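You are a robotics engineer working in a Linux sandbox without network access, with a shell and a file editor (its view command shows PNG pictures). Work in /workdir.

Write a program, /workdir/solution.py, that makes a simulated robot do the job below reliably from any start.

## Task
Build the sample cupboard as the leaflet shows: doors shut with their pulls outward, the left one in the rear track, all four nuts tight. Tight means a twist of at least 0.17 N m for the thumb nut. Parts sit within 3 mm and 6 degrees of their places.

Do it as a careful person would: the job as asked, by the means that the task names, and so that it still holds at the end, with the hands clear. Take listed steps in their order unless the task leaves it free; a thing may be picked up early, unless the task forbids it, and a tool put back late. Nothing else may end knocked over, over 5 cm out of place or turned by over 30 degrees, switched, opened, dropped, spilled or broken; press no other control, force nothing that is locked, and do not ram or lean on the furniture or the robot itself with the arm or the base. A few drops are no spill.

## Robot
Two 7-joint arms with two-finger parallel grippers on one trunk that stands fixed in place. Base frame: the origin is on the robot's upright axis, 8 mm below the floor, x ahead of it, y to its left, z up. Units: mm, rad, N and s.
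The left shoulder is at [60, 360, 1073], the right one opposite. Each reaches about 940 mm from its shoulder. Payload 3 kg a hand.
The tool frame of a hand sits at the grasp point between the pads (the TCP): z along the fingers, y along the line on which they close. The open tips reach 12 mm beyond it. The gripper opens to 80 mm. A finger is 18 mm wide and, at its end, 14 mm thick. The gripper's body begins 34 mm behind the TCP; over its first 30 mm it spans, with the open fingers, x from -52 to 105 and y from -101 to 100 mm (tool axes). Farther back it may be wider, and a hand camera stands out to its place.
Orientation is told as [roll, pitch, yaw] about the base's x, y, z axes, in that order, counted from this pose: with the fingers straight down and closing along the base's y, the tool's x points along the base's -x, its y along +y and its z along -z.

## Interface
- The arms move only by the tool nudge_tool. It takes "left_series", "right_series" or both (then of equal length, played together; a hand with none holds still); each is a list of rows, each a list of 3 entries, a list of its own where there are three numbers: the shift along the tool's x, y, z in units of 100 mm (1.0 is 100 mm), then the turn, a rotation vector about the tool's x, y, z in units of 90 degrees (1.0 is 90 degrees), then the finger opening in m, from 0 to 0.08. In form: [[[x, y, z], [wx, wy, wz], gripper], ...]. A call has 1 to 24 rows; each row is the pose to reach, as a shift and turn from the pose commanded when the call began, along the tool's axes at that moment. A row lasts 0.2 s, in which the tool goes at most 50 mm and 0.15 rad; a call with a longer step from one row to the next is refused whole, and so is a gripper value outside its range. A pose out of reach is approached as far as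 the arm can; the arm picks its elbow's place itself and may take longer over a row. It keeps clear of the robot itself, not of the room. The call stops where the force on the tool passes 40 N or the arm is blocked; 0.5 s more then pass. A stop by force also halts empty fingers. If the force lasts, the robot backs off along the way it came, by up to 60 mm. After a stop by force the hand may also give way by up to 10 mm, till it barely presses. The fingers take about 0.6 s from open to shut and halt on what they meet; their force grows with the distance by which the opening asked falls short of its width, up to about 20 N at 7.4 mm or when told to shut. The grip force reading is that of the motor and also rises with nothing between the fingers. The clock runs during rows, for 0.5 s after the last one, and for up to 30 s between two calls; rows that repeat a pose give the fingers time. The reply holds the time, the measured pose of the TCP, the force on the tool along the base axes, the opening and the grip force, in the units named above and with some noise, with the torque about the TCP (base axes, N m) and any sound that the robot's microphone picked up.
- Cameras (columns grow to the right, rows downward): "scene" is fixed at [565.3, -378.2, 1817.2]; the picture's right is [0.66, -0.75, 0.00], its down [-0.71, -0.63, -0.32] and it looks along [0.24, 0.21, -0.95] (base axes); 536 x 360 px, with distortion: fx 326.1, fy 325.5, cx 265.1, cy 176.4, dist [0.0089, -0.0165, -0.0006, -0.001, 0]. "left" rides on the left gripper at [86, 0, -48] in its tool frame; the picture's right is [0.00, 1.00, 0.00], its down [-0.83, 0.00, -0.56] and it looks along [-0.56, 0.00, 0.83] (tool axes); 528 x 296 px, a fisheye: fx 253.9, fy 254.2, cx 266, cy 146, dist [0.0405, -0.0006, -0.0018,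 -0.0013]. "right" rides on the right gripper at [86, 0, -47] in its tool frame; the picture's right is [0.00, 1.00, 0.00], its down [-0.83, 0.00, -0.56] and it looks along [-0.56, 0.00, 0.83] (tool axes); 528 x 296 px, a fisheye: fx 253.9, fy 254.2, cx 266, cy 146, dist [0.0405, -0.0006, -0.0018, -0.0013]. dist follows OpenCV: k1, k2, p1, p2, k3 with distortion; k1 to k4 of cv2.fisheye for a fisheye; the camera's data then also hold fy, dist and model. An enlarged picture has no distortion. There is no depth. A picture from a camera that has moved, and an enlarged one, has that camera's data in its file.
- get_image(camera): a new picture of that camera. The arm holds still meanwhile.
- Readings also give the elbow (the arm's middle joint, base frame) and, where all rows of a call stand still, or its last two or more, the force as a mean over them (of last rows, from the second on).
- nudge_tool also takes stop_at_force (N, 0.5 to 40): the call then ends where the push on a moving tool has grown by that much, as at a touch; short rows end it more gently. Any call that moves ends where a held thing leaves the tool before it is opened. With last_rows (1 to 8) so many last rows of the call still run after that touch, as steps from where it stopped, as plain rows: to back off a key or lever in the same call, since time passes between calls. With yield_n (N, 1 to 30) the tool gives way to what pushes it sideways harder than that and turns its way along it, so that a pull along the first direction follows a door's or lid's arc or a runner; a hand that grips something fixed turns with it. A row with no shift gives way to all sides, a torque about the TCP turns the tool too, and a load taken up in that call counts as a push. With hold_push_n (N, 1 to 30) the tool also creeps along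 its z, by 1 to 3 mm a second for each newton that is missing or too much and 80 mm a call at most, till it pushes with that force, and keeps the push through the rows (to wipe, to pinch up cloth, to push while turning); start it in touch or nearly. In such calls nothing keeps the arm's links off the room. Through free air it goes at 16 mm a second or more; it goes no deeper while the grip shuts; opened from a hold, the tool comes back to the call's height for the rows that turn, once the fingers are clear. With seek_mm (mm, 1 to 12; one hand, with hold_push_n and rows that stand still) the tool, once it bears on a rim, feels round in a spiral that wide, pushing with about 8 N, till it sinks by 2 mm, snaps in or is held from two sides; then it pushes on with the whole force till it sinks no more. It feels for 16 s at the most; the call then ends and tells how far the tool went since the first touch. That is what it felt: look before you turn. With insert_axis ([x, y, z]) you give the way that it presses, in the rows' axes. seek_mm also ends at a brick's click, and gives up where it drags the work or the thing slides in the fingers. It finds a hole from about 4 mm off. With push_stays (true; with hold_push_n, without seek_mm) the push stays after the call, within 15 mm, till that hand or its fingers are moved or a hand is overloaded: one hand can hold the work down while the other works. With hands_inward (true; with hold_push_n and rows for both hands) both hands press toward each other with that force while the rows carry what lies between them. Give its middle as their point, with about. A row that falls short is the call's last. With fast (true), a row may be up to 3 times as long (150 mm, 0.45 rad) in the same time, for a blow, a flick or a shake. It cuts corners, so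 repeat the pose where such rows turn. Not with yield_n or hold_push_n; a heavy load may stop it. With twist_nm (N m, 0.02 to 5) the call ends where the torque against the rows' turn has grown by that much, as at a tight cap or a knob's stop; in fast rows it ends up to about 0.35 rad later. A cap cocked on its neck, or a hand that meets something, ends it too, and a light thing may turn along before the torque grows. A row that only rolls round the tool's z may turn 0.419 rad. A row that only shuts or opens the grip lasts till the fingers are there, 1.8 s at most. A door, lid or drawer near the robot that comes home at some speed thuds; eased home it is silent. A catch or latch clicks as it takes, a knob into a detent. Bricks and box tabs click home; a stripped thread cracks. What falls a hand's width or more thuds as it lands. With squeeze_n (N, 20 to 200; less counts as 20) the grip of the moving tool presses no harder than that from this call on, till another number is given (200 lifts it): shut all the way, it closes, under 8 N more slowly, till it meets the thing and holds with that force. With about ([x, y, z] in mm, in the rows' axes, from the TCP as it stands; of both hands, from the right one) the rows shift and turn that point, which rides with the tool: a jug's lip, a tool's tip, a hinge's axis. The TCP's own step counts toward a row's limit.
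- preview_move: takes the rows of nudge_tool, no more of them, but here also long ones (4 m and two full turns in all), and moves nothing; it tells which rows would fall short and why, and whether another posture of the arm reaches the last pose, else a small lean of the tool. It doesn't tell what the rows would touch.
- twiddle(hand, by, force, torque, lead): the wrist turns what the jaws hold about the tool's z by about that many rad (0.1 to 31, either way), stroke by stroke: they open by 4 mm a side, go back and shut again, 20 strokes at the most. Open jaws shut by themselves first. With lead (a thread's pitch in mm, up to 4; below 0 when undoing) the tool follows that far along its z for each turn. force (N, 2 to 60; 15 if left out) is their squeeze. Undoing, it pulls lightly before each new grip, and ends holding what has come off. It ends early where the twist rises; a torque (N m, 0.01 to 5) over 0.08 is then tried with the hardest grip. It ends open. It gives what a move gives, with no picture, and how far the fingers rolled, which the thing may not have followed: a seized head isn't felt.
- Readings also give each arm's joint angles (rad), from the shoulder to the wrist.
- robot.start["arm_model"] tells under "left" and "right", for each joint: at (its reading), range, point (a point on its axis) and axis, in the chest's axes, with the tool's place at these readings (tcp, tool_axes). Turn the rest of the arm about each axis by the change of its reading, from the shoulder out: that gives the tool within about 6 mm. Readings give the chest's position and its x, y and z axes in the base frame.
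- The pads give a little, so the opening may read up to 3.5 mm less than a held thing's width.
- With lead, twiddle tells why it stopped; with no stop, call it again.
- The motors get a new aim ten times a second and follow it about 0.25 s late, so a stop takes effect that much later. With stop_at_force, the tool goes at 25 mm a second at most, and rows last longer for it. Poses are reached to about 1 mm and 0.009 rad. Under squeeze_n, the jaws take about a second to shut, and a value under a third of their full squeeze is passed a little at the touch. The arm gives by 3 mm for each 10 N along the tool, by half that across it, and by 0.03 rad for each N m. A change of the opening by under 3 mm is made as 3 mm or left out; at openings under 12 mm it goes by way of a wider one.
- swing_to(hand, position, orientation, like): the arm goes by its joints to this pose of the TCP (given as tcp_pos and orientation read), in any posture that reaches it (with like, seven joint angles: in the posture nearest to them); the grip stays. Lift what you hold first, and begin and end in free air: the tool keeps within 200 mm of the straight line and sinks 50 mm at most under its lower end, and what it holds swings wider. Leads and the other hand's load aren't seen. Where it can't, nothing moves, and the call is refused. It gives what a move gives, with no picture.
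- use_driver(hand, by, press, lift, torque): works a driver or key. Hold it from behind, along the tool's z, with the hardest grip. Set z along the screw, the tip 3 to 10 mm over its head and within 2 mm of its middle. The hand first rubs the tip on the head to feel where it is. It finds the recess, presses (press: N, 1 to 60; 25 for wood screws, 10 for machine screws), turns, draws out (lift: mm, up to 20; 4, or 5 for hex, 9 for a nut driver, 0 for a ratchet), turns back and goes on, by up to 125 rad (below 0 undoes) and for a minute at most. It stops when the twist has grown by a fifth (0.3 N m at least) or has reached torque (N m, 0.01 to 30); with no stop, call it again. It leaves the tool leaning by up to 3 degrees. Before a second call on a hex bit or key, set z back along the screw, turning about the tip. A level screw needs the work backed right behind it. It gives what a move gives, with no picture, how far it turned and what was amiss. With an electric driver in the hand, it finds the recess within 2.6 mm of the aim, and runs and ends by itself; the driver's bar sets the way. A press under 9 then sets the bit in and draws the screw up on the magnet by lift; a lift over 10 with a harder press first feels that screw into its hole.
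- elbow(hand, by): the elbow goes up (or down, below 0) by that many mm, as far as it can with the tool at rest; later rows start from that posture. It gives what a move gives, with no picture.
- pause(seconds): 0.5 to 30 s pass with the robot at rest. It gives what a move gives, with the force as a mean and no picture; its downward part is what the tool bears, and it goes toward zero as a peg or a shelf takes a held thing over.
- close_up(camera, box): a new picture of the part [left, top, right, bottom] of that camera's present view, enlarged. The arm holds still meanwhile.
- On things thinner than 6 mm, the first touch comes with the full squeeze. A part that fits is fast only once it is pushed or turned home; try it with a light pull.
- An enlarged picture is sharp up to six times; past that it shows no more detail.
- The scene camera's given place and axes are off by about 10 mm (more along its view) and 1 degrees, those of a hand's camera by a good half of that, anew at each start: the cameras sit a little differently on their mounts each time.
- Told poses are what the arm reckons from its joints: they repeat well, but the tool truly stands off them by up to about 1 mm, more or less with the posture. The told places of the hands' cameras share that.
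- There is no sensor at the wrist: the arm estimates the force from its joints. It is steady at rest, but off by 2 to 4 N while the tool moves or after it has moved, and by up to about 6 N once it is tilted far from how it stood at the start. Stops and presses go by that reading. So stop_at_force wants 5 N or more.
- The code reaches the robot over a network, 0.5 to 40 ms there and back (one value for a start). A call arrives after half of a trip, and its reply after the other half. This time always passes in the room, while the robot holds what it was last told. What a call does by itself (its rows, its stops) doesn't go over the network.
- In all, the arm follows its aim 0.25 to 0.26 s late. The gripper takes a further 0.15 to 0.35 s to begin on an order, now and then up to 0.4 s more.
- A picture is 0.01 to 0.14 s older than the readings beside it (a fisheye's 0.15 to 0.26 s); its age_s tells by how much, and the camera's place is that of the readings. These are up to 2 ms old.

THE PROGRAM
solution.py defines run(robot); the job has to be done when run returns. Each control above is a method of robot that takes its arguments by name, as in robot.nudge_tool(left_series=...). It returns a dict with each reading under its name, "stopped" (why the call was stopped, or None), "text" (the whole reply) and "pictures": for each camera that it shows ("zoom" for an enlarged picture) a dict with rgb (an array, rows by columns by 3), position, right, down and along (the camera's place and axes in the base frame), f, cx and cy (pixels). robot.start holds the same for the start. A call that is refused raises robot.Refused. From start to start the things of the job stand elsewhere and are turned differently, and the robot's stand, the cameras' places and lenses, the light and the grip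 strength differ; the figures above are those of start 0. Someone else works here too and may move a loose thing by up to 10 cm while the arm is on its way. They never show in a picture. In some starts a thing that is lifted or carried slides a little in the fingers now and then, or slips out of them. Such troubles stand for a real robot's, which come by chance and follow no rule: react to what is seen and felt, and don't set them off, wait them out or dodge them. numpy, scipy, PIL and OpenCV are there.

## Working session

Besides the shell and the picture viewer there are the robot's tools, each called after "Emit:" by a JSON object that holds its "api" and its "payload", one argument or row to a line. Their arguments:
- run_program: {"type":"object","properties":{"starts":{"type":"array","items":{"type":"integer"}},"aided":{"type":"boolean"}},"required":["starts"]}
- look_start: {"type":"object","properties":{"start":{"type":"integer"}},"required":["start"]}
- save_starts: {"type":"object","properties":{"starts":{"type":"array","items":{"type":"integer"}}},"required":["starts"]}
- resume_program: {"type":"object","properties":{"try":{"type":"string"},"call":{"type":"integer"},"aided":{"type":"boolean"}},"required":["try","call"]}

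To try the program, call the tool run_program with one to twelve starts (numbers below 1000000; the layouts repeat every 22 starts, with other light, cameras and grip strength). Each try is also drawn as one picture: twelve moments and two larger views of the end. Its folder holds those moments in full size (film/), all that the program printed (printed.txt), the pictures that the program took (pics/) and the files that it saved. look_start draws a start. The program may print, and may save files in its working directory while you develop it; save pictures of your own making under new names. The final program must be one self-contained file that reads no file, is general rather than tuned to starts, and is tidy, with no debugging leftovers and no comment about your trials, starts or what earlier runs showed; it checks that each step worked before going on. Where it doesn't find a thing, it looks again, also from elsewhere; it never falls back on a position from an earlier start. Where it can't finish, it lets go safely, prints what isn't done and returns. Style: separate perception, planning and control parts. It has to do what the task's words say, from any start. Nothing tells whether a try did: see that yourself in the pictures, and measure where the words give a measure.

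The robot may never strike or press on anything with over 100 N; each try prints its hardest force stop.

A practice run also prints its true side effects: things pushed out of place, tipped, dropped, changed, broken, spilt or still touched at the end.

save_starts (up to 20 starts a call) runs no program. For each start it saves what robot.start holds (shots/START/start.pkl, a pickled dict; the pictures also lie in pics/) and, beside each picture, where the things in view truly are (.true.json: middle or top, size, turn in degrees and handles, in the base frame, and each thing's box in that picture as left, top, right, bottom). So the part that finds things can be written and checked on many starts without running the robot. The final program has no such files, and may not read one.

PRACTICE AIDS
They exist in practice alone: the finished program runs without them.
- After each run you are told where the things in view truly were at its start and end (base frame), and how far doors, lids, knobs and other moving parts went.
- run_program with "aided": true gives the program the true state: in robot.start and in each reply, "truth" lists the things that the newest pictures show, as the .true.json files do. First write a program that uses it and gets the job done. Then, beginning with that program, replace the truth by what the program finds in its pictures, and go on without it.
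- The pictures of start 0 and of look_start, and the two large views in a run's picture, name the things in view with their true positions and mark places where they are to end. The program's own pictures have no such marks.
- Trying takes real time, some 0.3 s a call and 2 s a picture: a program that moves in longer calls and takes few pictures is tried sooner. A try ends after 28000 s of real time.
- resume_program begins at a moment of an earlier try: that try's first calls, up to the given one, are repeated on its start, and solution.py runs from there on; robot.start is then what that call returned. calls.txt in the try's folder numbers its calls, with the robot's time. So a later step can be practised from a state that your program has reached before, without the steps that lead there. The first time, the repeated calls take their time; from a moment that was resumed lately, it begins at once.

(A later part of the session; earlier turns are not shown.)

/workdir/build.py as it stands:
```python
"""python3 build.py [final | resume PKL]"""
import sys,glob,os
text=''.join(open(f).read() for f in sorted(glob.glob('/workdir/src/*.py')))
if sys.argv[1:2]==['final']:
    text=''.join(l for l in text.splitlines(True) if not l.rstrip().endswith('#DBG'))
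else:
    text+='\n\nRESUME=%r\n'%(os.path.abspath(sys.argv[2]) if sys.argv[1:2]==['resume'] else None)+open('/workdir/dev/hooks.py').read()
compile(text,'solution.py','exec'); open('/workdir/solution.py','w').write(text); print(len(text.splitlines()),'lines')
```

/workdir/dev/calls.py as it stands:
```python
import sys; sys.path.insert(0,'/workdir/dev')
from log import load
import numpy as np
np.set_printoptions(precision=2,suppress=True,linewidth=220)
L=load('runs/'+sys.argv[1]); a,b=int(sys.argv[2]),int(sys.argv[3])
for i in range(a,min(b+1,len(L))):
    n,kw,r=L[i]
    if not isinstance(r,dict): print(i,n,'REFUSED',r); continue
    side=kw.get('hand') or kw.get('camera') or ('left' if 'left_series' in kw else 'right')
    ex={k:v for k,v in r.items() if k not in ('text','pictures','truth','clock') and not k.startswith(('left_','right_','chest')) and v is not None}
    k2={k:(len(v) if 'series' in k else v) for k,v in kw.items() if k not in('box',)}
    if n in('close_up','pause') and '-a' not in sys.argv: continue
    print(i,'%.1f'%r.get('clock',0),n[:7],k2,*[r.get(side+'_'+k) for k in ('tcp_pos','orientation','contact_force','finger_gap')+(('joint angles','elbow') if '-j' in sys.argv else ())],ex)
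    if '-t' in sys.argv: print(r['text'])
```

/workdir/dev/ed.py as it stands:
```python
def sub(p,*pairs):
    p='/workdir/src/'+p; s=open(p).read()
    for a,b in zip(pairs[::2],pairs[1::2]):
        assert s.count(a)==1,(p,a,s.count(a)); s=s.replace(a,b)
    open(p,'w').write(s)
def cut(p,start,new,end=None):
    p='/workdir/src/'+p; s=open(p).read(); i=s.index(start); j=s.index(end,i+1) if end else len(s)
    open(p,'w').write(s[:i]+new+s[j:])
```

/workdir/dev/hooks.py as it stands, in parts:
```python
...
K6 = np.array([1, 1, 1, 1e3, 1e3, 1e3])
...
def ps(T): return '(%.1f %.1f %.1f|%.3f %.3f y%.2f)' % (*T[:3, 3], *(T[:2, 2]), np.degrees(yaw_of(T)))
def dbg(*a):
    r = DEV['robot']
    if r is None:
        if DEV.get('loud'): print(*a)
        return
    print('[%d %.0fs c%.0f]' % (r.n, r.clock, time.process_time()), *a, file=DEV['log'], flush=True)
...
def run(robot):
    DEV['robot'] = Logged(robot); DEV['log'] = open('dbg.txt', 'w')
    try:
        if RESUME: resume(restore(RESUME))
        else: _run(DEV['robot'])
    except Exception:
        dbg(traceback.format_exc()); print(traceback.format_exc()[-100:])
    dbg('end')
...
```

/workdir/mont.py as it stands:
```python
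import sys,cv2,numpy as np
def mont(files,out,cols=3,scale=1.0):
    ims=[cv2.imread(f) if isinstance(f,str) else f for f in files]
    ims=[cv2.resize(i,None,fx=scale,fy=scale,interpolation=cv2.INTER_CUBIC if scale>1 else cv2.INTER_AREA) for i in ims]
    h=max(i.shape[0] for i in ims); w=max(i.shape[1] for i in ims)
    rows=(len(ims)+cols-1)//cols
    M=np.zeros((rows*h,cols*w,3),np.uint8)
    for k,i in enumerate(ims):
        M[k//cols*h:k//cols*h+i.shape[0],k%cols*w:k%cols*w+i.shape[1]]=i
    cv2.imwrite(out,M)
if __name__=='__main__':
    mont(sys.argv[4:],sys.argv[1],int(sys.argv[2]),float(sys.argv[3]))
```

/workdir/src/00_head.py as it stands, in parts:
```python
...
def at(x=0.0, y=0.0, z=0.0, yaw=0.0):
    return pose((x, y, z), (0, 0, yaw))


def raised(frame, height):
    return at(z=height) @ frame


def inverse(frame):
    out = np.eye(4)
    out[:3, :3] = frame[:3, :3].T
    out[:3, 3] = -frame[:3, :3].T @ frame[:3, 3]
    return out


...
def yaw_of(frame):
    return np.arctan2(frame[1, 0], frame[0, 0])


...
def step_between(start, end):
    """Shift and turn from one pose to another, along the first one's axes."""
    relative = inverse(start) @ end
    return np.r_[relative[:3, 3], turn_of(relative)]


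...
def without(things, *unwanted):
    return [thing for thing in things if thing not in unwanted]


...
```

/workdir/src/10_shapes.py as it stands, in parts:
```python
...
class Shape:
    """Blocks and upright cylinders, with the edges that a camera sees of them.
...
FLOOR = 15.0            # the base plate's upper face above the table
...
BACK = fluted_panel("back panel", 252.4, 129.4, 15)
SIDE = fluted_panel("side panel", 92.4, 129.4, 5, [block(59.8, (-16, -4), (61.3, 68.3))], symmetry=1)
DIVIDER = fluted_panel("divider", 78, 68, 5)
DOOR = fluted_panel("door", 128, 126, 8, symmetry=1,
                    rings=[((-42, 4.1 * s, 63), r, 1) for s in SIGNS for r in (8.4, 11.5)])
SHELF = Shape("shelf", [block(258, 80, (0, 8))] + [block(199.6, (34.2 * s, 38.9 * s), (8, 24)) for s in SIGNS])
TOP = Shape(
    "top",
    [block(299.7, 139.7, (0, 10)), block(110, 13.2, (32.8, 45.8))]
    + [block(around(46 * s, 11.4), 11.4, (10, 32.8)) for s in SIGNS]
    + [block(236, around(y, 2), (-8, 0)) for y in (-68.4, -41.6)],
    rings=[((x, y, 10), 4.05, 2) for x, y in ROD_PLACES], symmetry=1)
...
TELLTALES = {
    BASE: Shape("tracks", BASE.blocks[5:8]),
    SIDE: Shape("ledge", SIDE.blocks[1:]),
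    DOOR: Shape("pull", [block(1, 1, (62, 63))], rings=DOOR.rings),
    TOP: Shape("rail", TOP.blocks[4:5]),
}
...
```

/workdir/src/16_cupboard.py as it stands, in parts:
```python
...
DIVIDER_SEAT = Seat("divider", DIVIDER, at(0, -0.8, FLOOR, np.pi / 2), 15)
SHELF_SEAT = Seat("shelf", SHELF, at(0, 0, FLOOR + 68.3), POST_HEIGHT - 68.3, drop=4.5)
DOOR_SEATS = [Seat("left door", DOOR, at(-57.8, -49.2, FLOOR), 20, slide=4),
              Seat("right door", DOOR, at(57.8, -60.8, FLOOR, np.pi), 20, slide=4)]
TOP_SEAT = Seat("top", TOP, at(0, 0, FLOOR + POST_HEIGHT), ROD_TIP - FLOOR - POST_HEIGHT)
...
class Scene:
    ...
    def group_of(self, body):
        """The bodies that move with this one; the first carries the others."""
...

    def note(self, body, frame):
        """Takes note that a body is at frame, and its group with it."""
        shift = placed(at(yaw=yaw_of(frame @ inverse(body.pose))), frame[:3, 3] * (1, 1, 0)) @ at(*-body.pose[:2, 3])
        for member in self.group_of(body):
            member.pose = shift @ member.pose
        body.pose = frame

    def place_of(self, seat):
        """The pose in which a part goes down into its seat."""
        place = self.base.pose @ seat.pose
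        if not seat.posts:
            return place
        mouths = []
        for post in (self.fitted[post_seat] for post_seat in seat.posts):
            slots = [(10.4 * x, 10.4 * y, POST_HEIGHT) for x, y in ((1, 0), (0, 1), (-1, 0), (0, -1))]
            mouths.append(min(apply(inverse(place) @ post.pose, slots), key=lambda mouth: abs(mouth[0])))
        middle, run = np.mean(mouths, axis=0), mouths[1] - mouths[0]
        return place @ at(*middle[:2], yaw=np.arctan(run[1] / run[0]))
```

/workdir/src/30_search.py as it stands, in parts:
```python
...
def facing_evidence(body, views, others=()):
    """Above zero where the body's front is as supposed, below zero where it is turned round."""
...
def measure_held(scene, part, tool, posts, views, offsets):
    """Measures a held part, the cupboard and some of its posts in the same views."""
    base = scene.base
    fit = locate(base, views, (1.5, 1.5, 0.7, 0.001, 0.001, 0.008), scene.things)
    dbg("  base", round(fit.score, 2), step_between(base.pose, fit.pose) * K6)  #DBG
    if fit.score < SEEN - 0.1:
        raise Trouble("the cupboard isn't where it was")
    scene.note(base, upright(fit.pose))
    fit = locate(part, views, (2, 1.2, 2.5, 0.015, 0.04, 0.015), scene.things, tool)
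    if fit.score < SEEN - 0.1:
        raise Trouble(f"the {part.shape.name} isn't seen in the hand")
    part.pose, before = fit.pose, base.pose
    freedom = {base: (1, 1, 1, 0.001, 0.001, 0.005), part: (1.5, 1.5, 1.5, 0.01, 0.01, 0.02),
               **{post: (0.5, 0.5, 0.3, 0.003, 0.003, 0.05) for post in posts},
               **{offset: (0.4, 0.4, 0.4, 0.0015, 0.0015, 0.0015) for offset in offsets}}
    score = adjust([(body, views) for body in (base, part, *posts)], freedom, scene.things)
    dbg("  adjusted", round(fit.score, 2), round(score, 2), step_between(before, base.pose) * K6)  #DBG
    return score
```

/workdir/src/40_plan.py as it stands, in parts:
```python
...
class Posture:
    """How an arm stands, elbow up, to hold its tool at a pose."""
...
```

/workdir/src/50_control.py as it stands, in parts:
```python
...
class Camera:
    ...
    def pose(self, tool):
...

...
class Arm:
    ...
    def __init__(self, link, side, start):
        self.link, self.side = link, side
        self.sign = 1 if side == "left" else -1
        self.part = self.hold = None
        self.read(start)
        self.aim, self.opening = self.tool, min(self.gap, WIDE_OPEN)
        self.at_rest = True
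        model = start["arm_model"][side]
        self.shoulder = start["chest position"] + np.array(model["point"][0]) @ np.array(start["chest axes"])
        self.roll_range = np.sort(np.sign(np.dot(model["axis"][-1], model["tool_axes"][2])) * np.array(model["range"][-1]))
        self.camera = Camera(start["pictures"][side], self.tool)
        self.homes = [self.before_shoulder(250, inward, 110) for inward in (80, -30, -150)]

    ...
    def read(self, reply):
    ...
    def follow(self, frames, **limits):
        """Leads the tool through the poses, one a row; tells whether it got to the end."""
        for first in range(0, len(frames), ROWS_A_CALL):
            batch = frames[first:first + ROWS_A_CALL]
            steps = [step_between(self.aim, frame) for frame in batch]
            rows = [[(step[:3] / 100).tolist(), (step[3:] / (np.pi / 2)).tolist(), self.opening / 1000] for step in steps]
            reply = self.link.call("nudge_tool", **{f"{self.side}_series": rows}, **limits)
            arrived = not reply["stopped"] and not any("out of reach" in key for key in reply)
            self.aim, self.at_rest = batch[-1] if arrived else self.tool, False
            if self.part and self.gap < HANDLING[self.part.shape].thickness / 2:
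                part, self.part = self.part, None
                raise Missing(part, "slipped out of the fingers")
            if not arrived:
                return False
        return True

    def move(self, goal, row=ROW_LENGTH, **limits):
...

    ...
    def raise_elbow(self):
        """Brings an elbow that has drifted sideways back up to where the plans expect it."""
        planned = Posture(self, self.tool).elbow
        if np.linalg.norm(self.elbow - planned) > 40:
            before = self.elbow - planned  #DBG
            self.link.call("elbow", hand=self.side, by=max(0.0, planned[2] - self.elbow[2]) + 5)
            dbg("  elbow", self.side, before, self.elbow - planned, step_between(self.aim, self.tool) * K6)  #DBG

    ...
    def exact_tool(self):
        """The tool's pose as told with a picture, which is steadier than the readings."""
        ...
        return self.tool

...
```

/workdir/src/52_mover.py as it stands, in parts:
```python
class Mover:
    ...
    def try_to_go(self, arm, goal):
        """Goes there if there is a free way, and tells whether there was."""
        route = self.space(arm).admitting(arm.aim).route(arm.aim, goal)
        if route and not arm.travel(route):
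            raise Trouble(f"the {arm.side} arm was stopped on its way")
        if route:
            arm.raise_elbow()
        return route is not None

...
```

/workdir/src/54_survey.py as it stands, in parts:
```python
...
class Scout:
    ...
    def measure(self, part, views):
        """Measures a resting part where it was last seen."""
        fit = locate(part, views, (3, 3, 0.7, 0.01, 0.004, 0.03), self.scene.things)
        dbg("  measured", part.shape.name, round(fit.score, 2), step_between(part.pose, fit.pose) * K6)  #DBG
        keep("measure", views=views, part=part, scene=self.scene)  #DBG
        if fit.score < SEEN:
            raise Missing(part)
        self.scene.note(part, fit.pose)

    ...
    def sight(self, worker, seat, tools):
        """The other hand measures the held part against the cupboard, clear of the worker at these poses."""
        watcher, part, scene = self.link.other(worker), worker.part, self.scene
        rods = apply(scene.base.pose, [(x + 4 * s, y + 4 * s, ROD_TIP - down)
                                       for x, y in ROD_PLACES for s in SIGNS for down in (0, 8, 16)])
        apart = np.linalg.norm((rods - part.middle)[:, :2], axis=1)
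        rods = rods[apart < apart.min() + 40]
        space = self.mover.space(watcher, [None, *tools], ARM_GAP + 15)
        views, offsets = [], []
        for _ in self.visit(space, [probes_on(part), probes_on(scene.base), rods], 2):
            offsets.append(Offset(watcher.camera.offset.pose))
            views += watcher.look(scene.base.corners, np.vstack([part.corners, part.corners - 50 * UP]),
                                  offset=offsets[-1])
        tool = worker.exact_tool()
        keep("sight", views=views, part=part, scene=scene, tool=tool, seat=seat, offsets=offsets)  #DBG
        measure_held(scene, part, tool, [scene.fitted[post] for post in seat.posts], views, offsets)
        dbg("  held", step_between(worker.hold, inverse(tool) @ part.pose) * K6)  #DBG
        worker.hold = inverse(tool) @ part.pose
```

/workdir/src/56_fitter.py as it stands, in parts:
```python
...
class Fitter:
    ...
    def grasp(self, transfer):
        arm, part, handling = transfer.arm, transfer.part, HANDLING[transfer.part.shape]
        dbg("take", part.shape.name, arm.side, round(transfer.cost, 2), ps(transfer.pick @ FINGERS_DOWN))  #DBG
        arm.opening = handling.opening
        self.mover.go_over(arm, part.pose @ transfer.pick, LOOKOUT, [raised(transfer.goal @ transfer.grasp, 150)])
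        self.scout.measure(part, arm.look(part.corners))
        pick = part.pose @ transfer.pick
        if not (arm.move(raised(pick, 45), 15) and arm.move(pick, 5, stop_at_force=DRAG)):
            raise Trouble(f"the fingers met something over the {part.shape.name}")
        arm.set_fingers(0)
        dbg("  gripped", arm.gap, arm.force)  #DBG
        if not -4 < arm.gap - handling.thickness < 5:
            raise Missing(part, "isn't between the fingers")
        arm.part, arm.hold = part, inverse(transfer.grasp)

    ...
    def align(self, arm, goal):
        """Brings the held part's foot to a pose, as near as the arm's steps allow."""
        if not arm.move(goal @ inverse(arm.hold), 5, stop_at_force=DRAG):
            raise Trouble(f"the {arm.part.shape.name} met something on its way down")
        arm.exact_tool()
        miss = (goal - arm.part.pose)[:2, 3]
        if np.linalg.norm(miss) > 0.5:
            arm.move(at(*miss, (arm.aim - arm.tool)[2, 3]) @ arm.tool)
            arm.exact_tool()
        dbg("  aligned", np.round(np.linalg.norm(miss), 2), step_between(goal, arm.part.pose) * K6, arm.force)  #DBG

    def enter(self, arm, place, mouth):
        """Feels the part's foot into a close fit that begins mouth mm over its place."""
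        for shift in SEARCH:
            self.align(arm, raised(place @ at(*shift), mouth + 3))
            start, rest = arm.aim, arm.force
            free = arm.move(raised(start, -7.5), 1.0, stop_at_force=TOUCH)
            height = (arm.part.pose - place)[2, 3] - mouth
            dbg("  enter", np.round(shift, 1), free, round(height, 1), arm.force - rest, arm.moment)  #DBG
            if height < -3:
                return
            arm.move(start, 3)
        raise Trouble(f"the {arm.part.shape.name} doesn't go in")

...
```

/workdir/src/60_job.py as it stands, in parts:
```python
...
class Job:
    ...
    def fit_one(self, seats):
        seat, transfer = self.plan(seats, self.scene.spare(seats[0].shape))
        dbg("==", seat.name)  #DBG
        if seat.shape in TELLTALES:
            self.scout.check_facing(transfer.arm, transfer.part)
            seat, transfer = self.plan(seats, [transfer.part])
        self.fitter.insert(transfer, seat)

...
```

View /tmp/b.png

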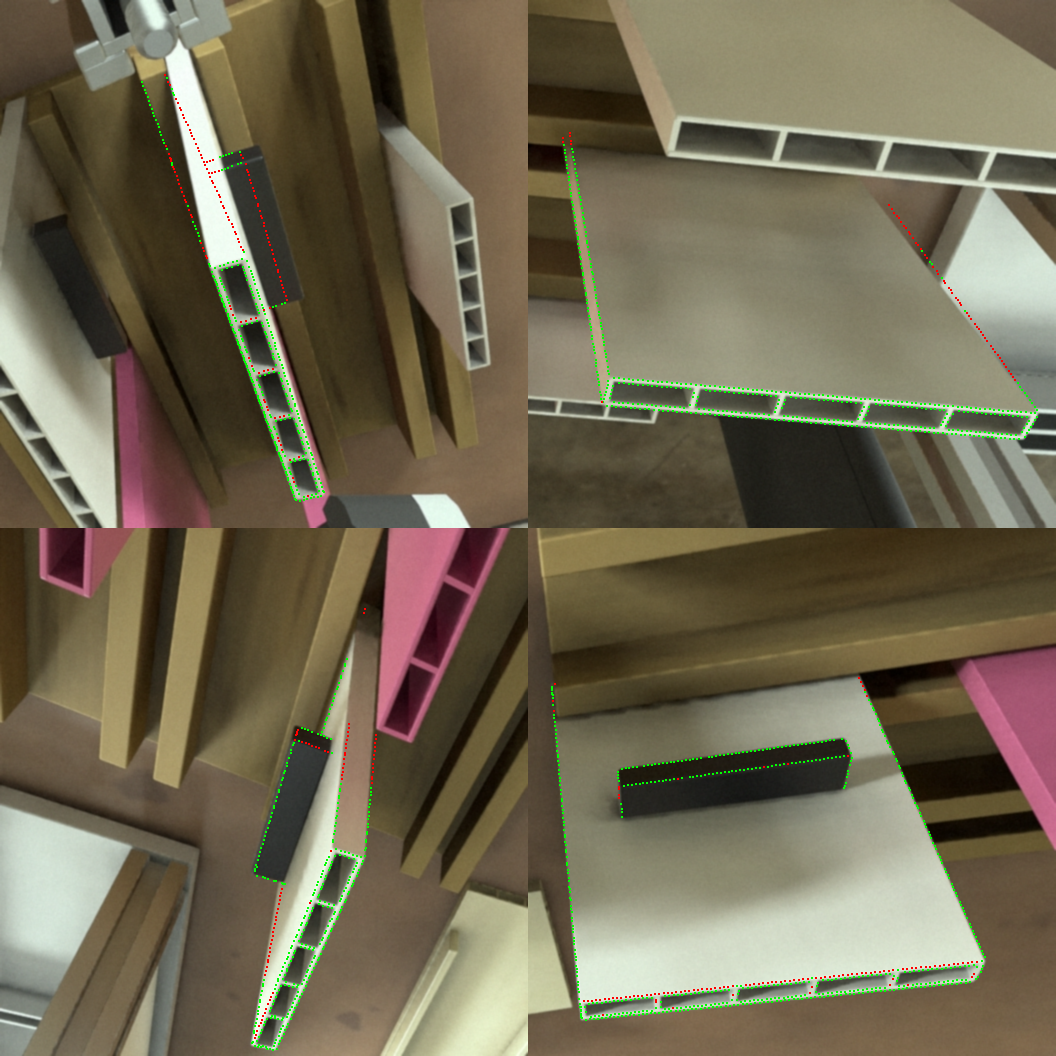

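```bash
cd /workdir && cat /tmp/r1 /tmp/r2 | sed -E 's/[a-z]+:[lr]0\.[0-7] //g; s/thum:/n/g; s/corn:/p/g; s/\.[0-9]( |\()/ /g'; cat > /tmp/e.py <<'E'
exec(open('/workdir/dev/ed.py').read())
cut('16_cupboard.py','    def note(self','''    def note(self, body, frame):
        """Takes note that a body is at frame; its group has slid along with it."""
        group = self.group_of(body)
        shift = frame @ inverse(body.pose)
        if body is not group[0]:
            shift = at(*frame[:2, 3], yaw=yaw_of(shift)) @ at(*-body.pose[:2, 3])
        for member in group:
            member.pose = shift @ member.pose
        body.pose = frame

''','    def place_of')
sub('16_cupboard.py','drop=4.5','drop=6')
sub('30_search.py','''    dbg("  adjusted"''','''    for body in without(scene.fitted.values(), *posts):
        body.pose = base.pose @ inverse(before) @ body.pose
    dbg("  adjusted"''')
sub('54_survey.py','(3, 3, 0.7, 0.01, 0.004, 0.03), self.scene.things)','(3, 3, 0.7, 0.04 if part.shape in PANELS else 0.006, 0.006, 0.03), self.scene.things)',
'''        worker.hold = inverse(tool) @ part.pose
''','''        worker.hold = inverse(tool) @ part.pose
        dbg("  facing", part.shape in TELLTALES and round(facing_evidence(part, views, scene.things)))  #DBG
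''')
sub('10_shapes.py','''SHELF = Shape(''','''PANELS = (BACK, SIDE, DIVIDER, DOOR)
SHELF = Shape(''')
sub('60_job.py','if seat.shape in TELLTALES:','if seat.shape is TOP:')
sub('52_mover.py','''        if route:
            arm.raise_elbow()
''','''        if route and Posture(arm, goal).stretch > 480:
            arm.raise_elbow()
''')
sub('50_control.py','planned) > 40:','planned) > 55:')
cut('56_fitter.py','        arm.exact_tool()\n        miss','''        for attempt in range(4):
            lag = (arm.exact_tool() - arm.aim)[:2, 3]
            miss = (goal - arm.part.pose)[:2, 3]
            dbg("  align", miss, lag)  #DBG
            if np.linalg.norm(miss) < 0.55 or attempt == 3:
                break
            arm.move(at(*(miss + lag.clip(-0.2, 0.2))) @ arm.aim)
        dbg("  aligned", step_between(goal, arm.part.pose) * K6, arm.force)  #DBG

''','    def enter(')
sub('56_fitter.py','raised(start, -7.5), 1.0','raised(start, -9), 1.0','if height < -3:','if height < -2.5:')
s=open('/workdir/dev/hooks.py').read()+'''    for seat, part in job.scene.fitted.items(): part.pose[2, 3] = (job.scene.base.pose @ seat.pose)[2, 3]
'''; open('/workdir/dev/hooks.py','w').write(s)
E
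python3 /tmp/e.py; python3 dev/rehearse.py runs/013_start122/job_0159.pkl;  python3 build.py resume runs/013_start122/job_0159.pkl; head -3 runs/013_start122/calls.txt; wc -l runs/013_start122/calls.txt
```

```text
110 (741 -80 (628 -57  shel:r3 [13s] back:l2 side:l1 shel:r0 door:l0 nl0 TROUBLE no arm can bring the rear right nut to its place @persist>fit_one>plan | 34 s cpu, 734 s robot
111 nr0 nr1 (700 -54 (598 -46  [13s] side:l0 divi:l0 shel:r1 nr0 | 33 s cpu, 741 s robot
112 (714 8 74(597 1 74 shel:l2 [12s] pr0 back:l1 divi:l1 shel:l1 nr0 nl0 TROUBLE no arm can bring the front left nut to its place @persist>fit_one>plan | 35 s cpu, 737 s robot
113 nr1 nl1 (697 224 (590 198  [8s] pl1 shel:l1 top:r0 nl1 | 26 s cpu, 728 s robot
114 nl1 nl1 (593 -25 (494 -45  [8s] side:l0 shel:r1 nr0 nr1 TROUBLE no arm can bring the rear right nut to its place @persist>fit_one>plan | 60 s cpu, 690 s robot
115 nl0 nr0 nr1 nr1 (575 -193 476 -169 base:l1 [11s] door:l1 nr0 | 33 s cpu, 767 s robot
116 nr0 (607 161 (483 129  base:r0 [12s] divi:l0 nl0 | 33 s cpu, 746 s robot
117 nl1 nl1 (627 83 7(531 52 7 [18s] pl0 divi:l1 nl1 | 38 s cpu, 756 s robot
118 (725 73 7(602 66 7 [7s] pl0 pr0 back:l1 shel:l1 | 27 s cpu, 719 s robot
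119 nr1 nr1 (739 -50 (645 -43  shel:r4 [14s] back:l2 side:l0 divi:l0 shel:r2 TROUBLE no arm can bring the rear right nut to its place @persist>fit_one>plan | 31 s cpu, 726 s robot
121 nl1 (655 216 (559 212  [7s] pl0 divi:l0 top:r2 nl1 | 26 s cpu, 734 s robot
122 nr0 (721 -90 (619 -45  shel:r1 [26s] back:l1 side:l0 shel:r2 | 47 s cpu, 762 s robot
123 nl0 nr1 (620 -87 (512 -88  [16s] divi:r1 | 34 s cpu, 736 s robot
124 nr1 nl0 nl1 (525 20 7(427 31 7 [20s] divi:l1 nr0 nl1 | 43 s cpu, 806 s robot
125 nr1 nr1 (635 -122 521 -75  [18s] side:r0 nl0 | 39 s cpu, 748 s robot
runs/013_start122/job_0159.pkl [0s] shel:r2.3 door:l0.2 door:l0.3 top:r0.2 thum:r0.1 thum:r0.1 thum:r0.5 thum:r0.2 thum:r0.7 thum:r0.2 | 13 s cpu, 331 s robot
2259 lines
1 0.9 s nudge_tool
2 2.9 s nudge_tool
3 3.8 s nudge_tool
513 runs/013_start122/calls.txt
```

```bash
cd /workdir && cp runs/013_start122/job_0159.pkl runs/013_start122/job_0462.pkl && sed -i "s/        if RESUME: resume(restore(RESUME))/        if RESUME: DEV['robot'].n = int(RESUME[-8:-4]); resume(restore(RESUME))/" dev/hooks.py && python3 build.py resume runs/013_start122/job_0462.pkl; cat > dev/d <<'E'
#!/bin/bash
# dev/d RUN [grep -E pattern]
grep '^\[' /workdir/runs/$1/dbg.txt | grep -E "${2:-.}" | sed -E 's/ +/ /g; s/ [0-9]+s c[0-9]+\]//; s/^\[//; s/\[ /[/g; s/ \]/]/g' | cut -c1-${W:-170}
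E
chmod +x dev/d
```

```text
2259 lines
```

Emit:
{"api": "resume_program", "payload": {
  "try": "013_start122",
  "call": 462,
  "aided": true
}}

```text
start 122: the program ran to its end; ended at 833 s after 94 calls; force stops 0; side effects: cab door1 is still touched; picture: runs/014_start122/film.png
truly, at the start (base frame, mm): cupboard base middle [721.0, -90.0, 815.0], turned -100.0 degrees; corner post middle [598.0, -340.0, 807.0], turned -88.0 degrees; corner post middle [658.0, -337.0, 807.0], turned -88.0 degrees; corner post middle [718.0, -335.0, 807.0], turned -88.0 degrees; corner post middle [778.0, -332.0, 807.0], turned -88.0 degrees; back panel middle [848.0, 212.0, 804.0], turned -106.0 degrees; side panel middle [701.0, 172.0, 804.0], turned -106.0 degrees; sliding door middle [747.0, 306.0, 802.0], turned -106.0 degrees; side panel middle [761.0, 154.0, 804.0], turned -106.0 degrees; sliding door middle [806.0, 289.0, 802.0], turned -106.0 degrees; divider panel middle [661.0, 236.0, 773.0], turned -106.0 degrees; lipped shelf middle [864.0, -71.0, 742.0], turned -102.0 degrees; cupboard top middle [663.0, -515.0, 763.0], turned 162.0 degrees; thumb nut middle [625.0, 34.0, 738.0], turned -117.0 degrees; thumb nut middle [591.0, -27.0, 738.0], turned 56.0 degrees; thumb nut middle [606.0, -84.0, 738.0], turned 177.0 degrees
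truly, at the end (base frame, mm): cupboard base middle [614.0, -65.0, 815.0], turned -104.0 degrees; corner post middle [634.0, -210.0, 811.0], turned -106.0 degrees; corner post middle [528.0, -183.0, 811.0], turned -105.0 degrees; corner post middle [702.0, 52.0, 811.0], turned -104.0 degrees; corner post middle [595.0, 79.0, 811.0], turned -105.0 degrees; back panel middle [668.0, -80.0, 811.0], turned -104.0 degrees; side panel middle [582.0, -191.0, 811.0], turned 166.0 degrees; sliding door middle [771.0, 297.0, 802.0], turned -107.0 degrees; side panel middle [647.0, 59.0, 811.0], turned -14.0 degrees; sliding door middle [580.0, -1.0, 811.0], turned -105.0 degrees; divider panel middle [615.0, -65.0, 780.0], turned 165.0 degrees; lipped shelf middle [614.0, -65.0, 827.0], turned -104.0 degrees; cupboard top middle [663.0, -515.0, 763.0], turned 162.0 degrees; thumb nut middle [802.0, -231.0, 738.0], turned 94.0 degrees; thumb nut middle [559.0, -273.0, 738.0], turned 43.0 degrees; thumb nut middle [730.0, -397.0, 738.0], turned -60.0 degrees
041, in sink
    raise Trouble(f"the {arm.part.shape.name} jams")
<run_path>.Trouble: the door jams
```

```bash
cd /workdir && W=400 dev/d 014_start122; cat /tmp/all.txt | tail -7
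```

```text
462 == shelf
462 take shelf right 2.3 (20.0 -36.9 24.5|-0.000 -0.159 y180.00)
466 measured shelf 0.8 [1.07 -0.84 0.8 -3.16 0.56 0.75]
470 gripped 4.6 [0. -1.4 2.1]
471 lifted 4.6 [-1. -0.7 -1.1]
475 station left 225 1.6 7
479 station left 285 1.6 6
483 base 0.69 [-0.03 -0.69 -0.66 -0.23 0.15 4.03]
483 adjusted 0.73 0.72 [-0.08 0.39 0.36 -0.78 1.38 -0.05]
483 held [-1.17 -0.13 0.71 0.2 -0.62 0.47]
483 facing False
487 align [-0.22 0.85] [0.15 -0.79]
490 align [0.4 -0.27] [-0.4 -0.33]
490 aligned [-0.16 -0.45 -0.05 2.75 -0.69 -0.5] [1.4 -2.5 0.3]
491 enter [0 0] True -6.7 [-0.2 -0.8 0.4] [0.28 0.08 -0.04]
492 sunk 0.5 [-0.6 -1.2 0.3] [-0.06 -0.1 0.07]
492 seated 0.5 [-0.6 -1.2 0.3] [-0.06 -0.1 0.07]
494 == left door
494 take door left 0.16 (0.4 0.0 120.5|0.149 0.000 y0.00)
497 elbow left [-10.07 -81.8 -17.23] [-0.77 -9.7 -0.03] [-0.18 2.04 1.82 8.8 5.04 3.59]
499 measured door 0.76 [0.44 1.36 -0.24 -56.43 1.58 -6.23]
503 gripped 7.6 [-4.3 -0.1 1.3]
504 TROUBLE the door slipped out of the fingers fit_one>insert>take>move>follow
509 station left 0 2.1 13
512 station left 90 2.5 12
514 found door (768.3 298.7 767.4|0.062 -0.024 y-106.74) (801.1 197.1 767.4|0.059 -0.021 y-107.71)
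514 == left door
514 take door left 0.52 (0.4 0.0 120.5|0.149 0.000 y0.00)
518 measured door 0.32 [3.02 0.14 -1.66 -10.94 -9.76 7.98]
518 TROUBLE the door isn't where it was fit_one>insert>take>grasp>measure
525 elbow left [-14.71 -55.69 -7.77] [-4.71 -13.69 0.03] [-0.3 -0.07 0.03 2. 2. -3.4]
525 station left 30 2.2 12
527 found door (801.1 197.1 767.4|0.059 -0.021 y-107.71) (889.6 92.2 767.0|-0.009 -0.062 y171.89)
527 == left door
527 take door left 0.22 (0.4 0.0 120.5|0.149 0.000 y0.00)
531 measured door 0.86 [0.15 0.23 -0.4 -77.54 0.79 -17.61]
535 gripped 8.0 [-2.2 1. 1.6]
536 lifted 8.0 [-2.2 0.9 -0.2]
539 station right 60 1.5 5
544 elbow right [-3.28 86.58 -22.85] [-1.48 3.58 0.15] [-0.09 1.46 0.82 -2.18 -2. -0.58]
544 station right 120 0.9 4
548 base 0.75 [0.3 -0.08 0.42 0.37 -1.66 -2.93]
548 adjusted 0.84 0.8 [-0.09 0.24 0.06 0.13 -0.12 -0.02]
548 held [0.94 1.05 1.05 2.84 -2.15 -1.36]
548 facing 58
553 align [-0.17 -0.13] [0. 0.05]
553 aligned [-0.17 0.13 -0.53 1.16 1.02 -2.38] [-2. 0.4 1.2]
554 enter [0 0] True -6.8 [0.5 -0.9 0.] [0.09 -0.18 0.17]
555 sunk 3.3 [0. -0.6 1.3] [0.18 -0.01 0.24]
556 seated 2.9 [0.3 -0.5 2.] [0.14 0.08 0.24]
556 TROUBLE the door jams fit_one>insert>sink
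556 Traceback (most recent call last):
556 end
120 (660 159 (575 118  [5s] pr1 divi:l0 nl1 TROUBLE the left arm has no free way @persist>fit_one>plan>put_aside>set_down>go_over>go | 29 s cpu, 720 s robot
121 nl1 (655 216 (559 212  [7s] pl0 divi:l0 top:r2 nl1 | 26 s cpu, 734 s robot
122 nr0 (721 -90 (619 -45  shel:r1 [26s] back:l1 side:l0 shel:r2 | 47 s cpu, 762 s robot
123 nl0 nr1 (620 -87 (512 -88  [16s] divi:r1 | 34 s cpu, 736 s robot
124 nr1 nl0 nl1 (525 20 7(427 31 7 [20s] divi:l1 nr0 nl1 | 43 s cpu, 806 s robot
125 nr1 nr1 (635 -122 521 -75  [18s] side:r0 nl0 | 39 s cpu, 748 s robot
126 nr0 (666 -191 574 -149 [14s] back:l3 side:r1 door:l1 top:r1 TROUBLE no arm can bring the front left nut to its place @persist>fit_one>plan | 353 s cpu, 723 s robot
```

```bash
cd /workdir && python3 dev/calls.py 014_start122 41 43 -t | cut -c1-330
```

```text
41 752.4 nudge_t {'left_series': 1} [774.8, 295.3, 858.0] [-0.07, 0.156, -1.874] [-4.3, -0.1, 1.3] 7.6 {"left joints allow a turn about the tool's z of": [2.269, -4.189]}
clock: 752.4
left_tcp_pos: [774.8, 295.3, 858.0]
left_orientation: [-0.07, 0.156, -1.874]
left_contact_force: [-4.3, -0.1, 1.3]
left_mean force: [-4.23, -0.17, 1.21]
left_moment: [0.21, -0.12, 0.06]
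left_finger_gap: 7.6
left_grip_force: 30.8
left_joint angles: [0.18, 0.798, -0.073, 1.428, -0.138, 0.965, -1.66]
left_elbow: [339.9, 315.1, 1235.1]
right_tcp_pos: [308.9, -280.1, 1182.4]
right_orientation: [0.0, 0.002, 0.0]
right_contact_force: [-0.5, -1.0, 0.3]
right_mean force: [-0.54, -1.04, 0.32]
right_moment: [0.06, 0.02, -0.01]
right_finger_gap: 18.6
right_grip_force: 0.0
right_joint angles: [0.564, -0.983, -0.162, 2.569, -0.133, 1.55, 0.476]
right_elbow: [-116.9, -487.0, 1316.1]
left joints allow a turn about the tool's z of: [2.269, -4.189]
chest position: [-0.1, 0.1, 1073.0]
chest axes: [[1.0, 0.0, 0.0], [0.0, 1.0, 0.0], [0.0, 0.0, 1.0]]
42 754.0 nudge_t {'left_series': 7, 'stop_at_force': 24.0} [775.6, 295.4, 887.6] [-0.067, 0.155, -1.873] [-1.2, -0.1, -0.1] 0.0 {'stopped': 'stopped in row 7 (left hand): the held thing left the tool; the commanded pose is now the measured one', "left joints allow a turn about the tool's z of": [2.269, -4.189], 'stopped in row 7
clock: 754.0
left_tcp_pos: [775.6, 295.4, 887.6]
left_orientation: [-0.067, 0.155, -1.873]
left_contact_force: [-1.2, -0.1, -0.1]
left_moment: [0.1, -0.14, -0.12]
left_finger_gap: 0.0
left_grip_force: 23.3
left_joint angles: [0.178, 0.752, -0.07, 1.428, -0.138, 1.005, -1.665]
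left_elbow: [333.0, 317.2, 1247.0]
right_tcp_pos: [308.9, -280.1, 1182.4]
right_orientation: [0.0, 0.002, 0.0]
right_contact_force: [-0.6, -1.3, 0.0]
right_moment: [0.13, -0.04, -0.04]
right_finger_gap: 18.6
right_grip_force: 0.1
right_joint angles: [0.564, -0.983, -0.162, 2.569, -0.133, 1.55, 0.475]
right_elbow: [-116.9, -487.0, 1316.1]
left joints allow a turn about the tool's z of: [2.269, -4.189]
chest position: [-0.1, 0.1, 1073.0]
chest axes: [[1.0, 0.0, 0.0], [0.0, 1.0, 0.0], [0.0, 0.0, 1.0]]
stopped in row 7 (left hand): the held thing left the tool; the commanded pose is now the measured one
43 755.6 nudge_t {'left_series': 3} [775.6, 295.4, 887.5] [-0.067, 0.155, -1.873] [-1.2, -0.1, -0.2] 14.0 {"left joints allow a turn about the tool's z of": [2.269, -4.189]}
clock: 755.6
left_tcp_pos: [775.6, 295.4, 887.5]
left_orientation: [-0.067, 0.155, -1.873]
left_contact_force: [-1.2, -0.1, -0.2]
left_mean force: [-1.15, -0.14, -0.16]
left_moment: [0.09, -0.14, -0.12]
left_finger_gap: 14.0
left_grip_force: 0.1
left_joint angles: [0.178, 0.752, -0.07, 1.428, -0.138, 1.005, -1.665]
left_elbow: [333.0, 317.2, 1247.0]
right_tcp_pos: [308.9, -280.1, 1182.4]
right_orientation: [0.0, 0.002, 0.0]
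right_contact_force: [-0.7, -1.3, 0.0]
right_mean force: [-0.67, -1.33, 0.0]
right_moment: [0.12, -0.05, -0.04]
right_finger_gap: 18.6
right_grip_force: 0.0
right_joint angles: [0.564, -0.983, -0.162, 2.569, -0.133, 1.55, 0.475]
right_elbow: [-116.9, -487.0, 1316.1]
left joints allow a turn about the tool's z of: [2.269, -4.189]
chest position: [-0.1, 0.1, 1073.0]
chest axes: [[1.0, 0.0, 0.0], [0.0, 1.0, 0.0], [0.0, 0.0, 1.0]]
```

```bash
cd /workdir && cat > /tmp/e.py <<'E'
exec(open('/workdir/dev/ed.py').read())
sub('16_cupboard.py','at(-57.8, -49.2, FLOOR), 20','at(-57.8, -49.2, FLOOR + 2), 18','at(57.8, -60.8, FLOOR, np.pi), 20','at(57.8, -60.8, FLOOR + 2, np.pi), 18')
sub('50_control.py','''                part, self.part = self.part, None
''','''                part, self.part = self.part, None
                dbg("SLIP", ps(part.pose), ps(self.origin), reply["stopped"])  #DBG
                part.pose = self.origin
''','self.part = self.hold = None','self.part = self.hold = self.origin = None')
sub('56_fitter.py','arm.part, arm.hold = part, inverse(transfer.grasp)','arm.part, arm.hold, arm.origin = part, inverse(transfer.grasp), part.pose')
E
python3 /tmp/e.py; python3 build.py resume runs/014_start122/job_0494.pkl
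```

```text
2261 lines
```

Emit:
{"api": "resume_program", "payload": {
  "try": "014_start122",
  "call": 494,
  "aided": true
}}

```text
start 122: the program ran to its end; ended at 1805 s after 282 calls; force stops 0; side effects: none; picture: runs/015_start122/film.png
truly, at the start (base frame, mm): cupboard base middle [721.0, -90.0, 815.0], turned -100.0 degrees; corner post middle [598.0, -340.0, 807.0], turned -88.0 degrees; corner post middle [658.0, -337.0, 807.0], turned -88.0 degrees; corner post middle [718.0, -335.0, 807.0], turned -88.0 degrees; corner post middle [778.0, -332.0, 807.0], turned -88.0 degrees; back panel middle [848.0, 212.0, 804.0], turned -106.0 degrees; side panel middle [701.0, 172.0, 804.0], turned -106.0 degrees; sliding door middle [747.0, 306.0, 802.0], turned -106.0 degrees; side panel middle [761.0, 154.0, 804.0], turned -106.0 degrees; sliding door middle [806.0, 289.0, 802.0], turned -106.0 degrees; divider panel middle [661.0, 236.0, 773.0], turned -106.0 degrees; lipped shelf middle [864.0, -71.0, 742.0], turned -102.0 degrees; cupboard top middle [663.0, -515.0, 763.0], turned 162.0 degrees; thumb nut middle [625.0, 34.0, 738.0], turned -117.0 degrees; thumb nut middle [591.0, -27.0, 738.0], turned 56.0 degrees; thumb nut middle [606.0, -84.0, 738.0], turned 177.0 degrees
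truly, at the end (base frame, mm): cupboard base middle [613.0, -65.0, 815.0], turned -105.0 degrees; corner post middle [632.0, -210.0, 811.0], turned -106.0 degrees; corner post middle [526.0, -182.0, 811.0], turned -105.0 degrees; corner post middle [701.0, 51.0, 811.0], turned -105.0 degrees; corner post middle [595.0, 80.0, 811.0], turned -105.0 degrees; back panel middle [667.0, -80.0, 811.0], turned -105.0 degrees; side panel middle [580.0, -190.0, 811.0], turned 165.0 degrees; sliding door middle [581.0, 4.0, 811.0], turned -105.0 degrees; side panel middle [646.0, 59.0, 811.0], turned -15.0 degrees; sliding door middle [540.0, -105.0, 811.0], turned 75.0 degrees; divider panel middle [614.0, -65.0, 780.0], turned 165.0 degrees; cupboard top middle [613.0, -64.0, 895.0], turned -105.0 degrees; thumb nut middle [701.0, 51.0, 894.0], turned -56.0 degrees; thumb nut middle [525.0, -181.0, 894.0], turned -130.0 degrees; thumb nut middle [595.0, 80.0, 894.0], turned 165.0 degrees; thumb nut middle [632.0, -210.0, 894.0], turned -6.0 degrees
```

```bash
cd /workdir && W=420 dev/d 015_start122 | grep -vE 'station|elbow|base |found| align '
```

```text
494 == left door
494 take door left 0.16 (0.4 0.0 120.5|0.149 0.000 y0.00)
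499 measured door 0.77 [1.17 1.39 -0.67 -57.05 -4.17 -7.36]
503 gripped 8.0 [-2.9 0.1 1.8]
504 lifted 8.0 [-1.5 -0.3 0.]
516 adjusted 0.86 0.81 [-0.12 0.1 -0.22 0.16 0.07 0.01]
516 held [-0.82 0.73 3.08 -0.68 3.49 -1.22]
516 facing 58
527 aligned [0.37 0.28 -2.74 -6.77 5.78 -4.48] [-1.6 0.6 2.5]
528 enter [0 0] True -8.6 [-1. 0.5 -0.1] [-0.03 -0.11 0.24]
529 sunk 3.0 [-1.9 0.3 1.9] [-0.06 -0.18 0.19]
530 seated 0.6 [-3.2 1.1 6.5] [-0.05 -0.11 0.38]
534 == right door
534 take door left 0.37 (0.0 0.0 120.5|0.000 0.000 y180.00)
540 measured door 0.76 [-0.32 0.3 -0.34 -78.8 -0.41 -17.77]
544 gripped 7.6 [-1.6 -0.1 0.4]
545 lifted 8.0 [-1.7 -0.7 -0.2]
557 adjusted 0.85 0.81 [0.02 -0.08 0.16 0.02 -0.47 -0.02]
557 held [-0.39 -0.45 3.44 -1.05 -5.4 -0.99]
557 facing 67
571 aligned [-0.19 0.45 -3.51 12.12 -5.92 -5.45] [-0.1 -0.8 0.9]
572 enter [0 0] True -9.1 [0.7 1.3 -0.7] [-0.02 0. 0.21]
573 sunk 2.8 [-0.8 -0.5 0.7] [0.12 -0.07 0.18]
574 seated 0.6 [-1.5 0.2 4.7] [0.01 0.02 0.16]
578 == top
584 measured top 0.81 [1.04 -1.01 -0.47 3.34 -3.28 2.82]
584 facing top 0 (662.8 -515.9 743.7|-0.002 0.000 y-17.83)
587 measured top 0.78 [0.16 -0.37 -0.13 -0.7 4.98 -1.95]
587 facing top -4 (662.8 -516.3 743.6|0.003 -0.000 y-17.94)
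587 take top right 0.05 (0.0 0.0 41.8|0.000 0.000 y180.00)
590 measured top 0.88 [1.34 -0.51 1.01 -1.46 5.62 0.3]
594 gripped 13.8 [0.3 -0.8 2.2]
595 lifted 13.8 [-0.1 0.2 -2.7]
607 adjusted 0.72 0.75 [0.32 -0.53 0.95 0.61 0.15 1.53]
607 held [-2.26 -0.54 -0.57 -2.74 1.45 2.34]
607 facing 1
614 aligned [0.04 -0.51 -0.11 -1.29 2.49 -4.2] [0.8 -1.1 0.2]
615 enter [0 0] True -6.0 [-0.8 -0.2 -0.6] [0.16 -0.11 0.]
616 sunk 2.5 [-0.8 0. -2.1] [-0.07 -0.14 -0.01]
617 seated -1.4 [-1.3 0. 1.] [-0.36 -0.07 -0.07]
619 == front left nut
619 take thumb nut right 0.11 (0.0 0.0 14.0|0.000 0.000 y-90.00)
624 measured thumb nut 0.84 [0.93 0.85 1.16 -0.92 -0.03 0.]
628 gripped 24.2 [0.9 -0.7 0.8]
629 lifted 24.2 [1. -3.7 -1.2]
642 adjusted 0.74 0.74 [0.39 -0.21 -0.07 0.57 0.77 -1.11]
642 held [0.59 -3.29 -1.88 -20.11 -6.63 0.]
642 facing False
649 aligned [-0.3 0.31 -0.2 -5.08 3.79 0.35] [-0.3 -1.2 1.2]
650 touched [0.38 0.02 9.52] [-1. -0.7 2.2]
652 twiddle [1.23 -3.08 8.29] [0. -1.4 -0.2] 38.2 None {'fingers rolled': 18.5, 'strokes': 7}
653 twiddle [2.92 -3.15 5.66] [1.3 -1. 1.8] 38.2 None {'fingers rolled': 15.708, 'strokes': 6}
654 twiddle [4.13 3.19 5.34] [-0.2 -1.3 0.6] 37.8 the twist at the wrist rose to the torque asked for {'fingers rolled': 6.353, 'strokes': 5}
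656 == rear left nut
656 take thumb nut right 0.1 (0.0 0.0 14.0|0.000 0.000 y-157.50)
659 measured thumb nut 0.85 [0.16 1.3 0.81 -0.71 1.11 -0.]
663 gripped 24.2 [-0.5 -0.8 0.7]
664 lifted 24.2 [0.5 -0.8 0.7]
675 adjusted 0.73 0.73 [-0.42 -0.57 0.73 -1.07 0.39 0.74]
675 held [-1.27 -0.95 -1.45 26.28 5.94 -0.12]
675 facing False
679 aligned [-0.22 -0.21 0.16 0.07 5.51 0.69] [0.6 -1.7 2.2]
680 touched [-0.52 0.1 9.55] [1.8 -2. 1.2]
682 twiddle [0.26 -2.56 7.4] [-0.4 -0.9 0.7] 38.8 None {'fingers rolled': 18.675, 'strokes': 7}
683 twiddle [-1.11 -2.18 5.49] [0.9 -1.6 1.4] 35.8 None {'fingers rolled': 15.708, 'strokes': 6}
684 twiddle [-2.19 1.11 4.05] [0.9 -1.2 -0.8] 35.8 the twist at the wrist rose to the torque asked for {'fingers rolled': 6.353, 'strokes': 5}
686 aside (518.9 -291.7 730.4|0.000 0.000 y-0.00) (627.4 -389.0 730.7|0.000 0.000 y30.18)
686 take thumb nut right 0.49 (0.3 0.3 14.0|0.106 0.106 y45.00)
689 measured thumb nut 0.81 [-0.38 -1.47 0.71 0.87 -0.87 -0.]
693 gripped 23.6 [0.9 -0.3 1.]
694 lifted 23.6 [-0.6 -2.1 -0.1]
700 == rear right nut
700 take thumb nut right 0.22 (0.0 0.0 14.0|0.000 0.000 y45.00)
703 measured thumb nut 0.84 [-1.99 1.94 0.81 0.76 -0.99 -0.]
707 gripped 23.6 [-0.1 -1.5 0.3]
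708 lifted 23.6 [-0.8 0.8 -1.7]
719 adjusted 0.81 0.79 [-0.05 -0.13 0.1 1.05 0.23 -0.36]
719 held [0.4 0.51 -2.35 -41.29 11.61 -0.06]
719 facing False
723 aligned [0.46 0.03 0.7 -3.92 -2.97 0.08] [0.1 -1. 1.8]
724 touched [0.22 0.02 12.88] [0.1 0. 2.]
726 twiddle [-0.05 -2.17 11.33] [1. -0.4 0.4] 37.6 None {'fingers rolled': 18.675, 'strokes': 7}
727 twiddle [-0.11 -1.52 10.03] [-0.4 -0.4 -1.1] 35.6 None {'fingers rolled': 15.708, 'strokes': 6}
728 twiddle [-0.21 -0.13 9.69] [1. -2.2 -1.4] 35.8 the twist at the wrist rose to the torque asked for {'fingers rolled': 6.353, 'strokes': 5}
730 aside (559.1 -275.2 730.7|0.000 0.000 y-13.52) (690.5 -280.7 730.7|0.000 0.000 y-14.49)
730 take thumb nut right 0.73 (0.3 -0.7 13.9|0.113 -0.273 y112.50)
733 measured thumb nut 0.86 [0.36 -0.1 1. 2.08 0.44 0.]
737 gripped 23.8 [1.5 -0.4 0.2]
738 lifted 23.8 [1.8 -1.8 -1.1]
744 == front right nut
744 take thumb nut right 0.18 (0.0 0.0 14.0|0.000 0.000 y90.00)
747 measured thumb nut 0.79 [-0.07 0. 1.15 0.89 0.03 0.]
751 gripped 23.6 [-1.5 -0.2 1.]
752 lifted 23.6 [-1.4 -1.9 -0.8]
764 adjusted 0.75 0.78 [0.12 -0.09 -0.16 0.39 0.49 -0.5]
764 held [-0.74 1.67 -2.22 -26.23 6.95 -0.18]
764 facing False
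768 aligned [-0.31 -0.15 0.62 -1.83 2.85 0.13] [0.1 -0.1 0.6]
769 touched [-0.03 -0.37 9.97] [1.2 0. 0.8]
771 twiddle [2.07 -2.47 6.32] [-1.2 -0.6 1.2] 37.8 None {'fingers rolled': 18.326, 'strokes': 7}
772 twiddle [1.23 -2.56 4.34] [0. -1. 0.9] 35.8 None {'fingers rolled': 15.708, 'strokes': 6}
773 twiddle [-0.53 0.36 3.15] [0.5 -1.6 0.4] 35.8 the twist at the wrist rose to the torque asked for {'fingers rolled': 6.475, 'strokes': 5}
776 end
```

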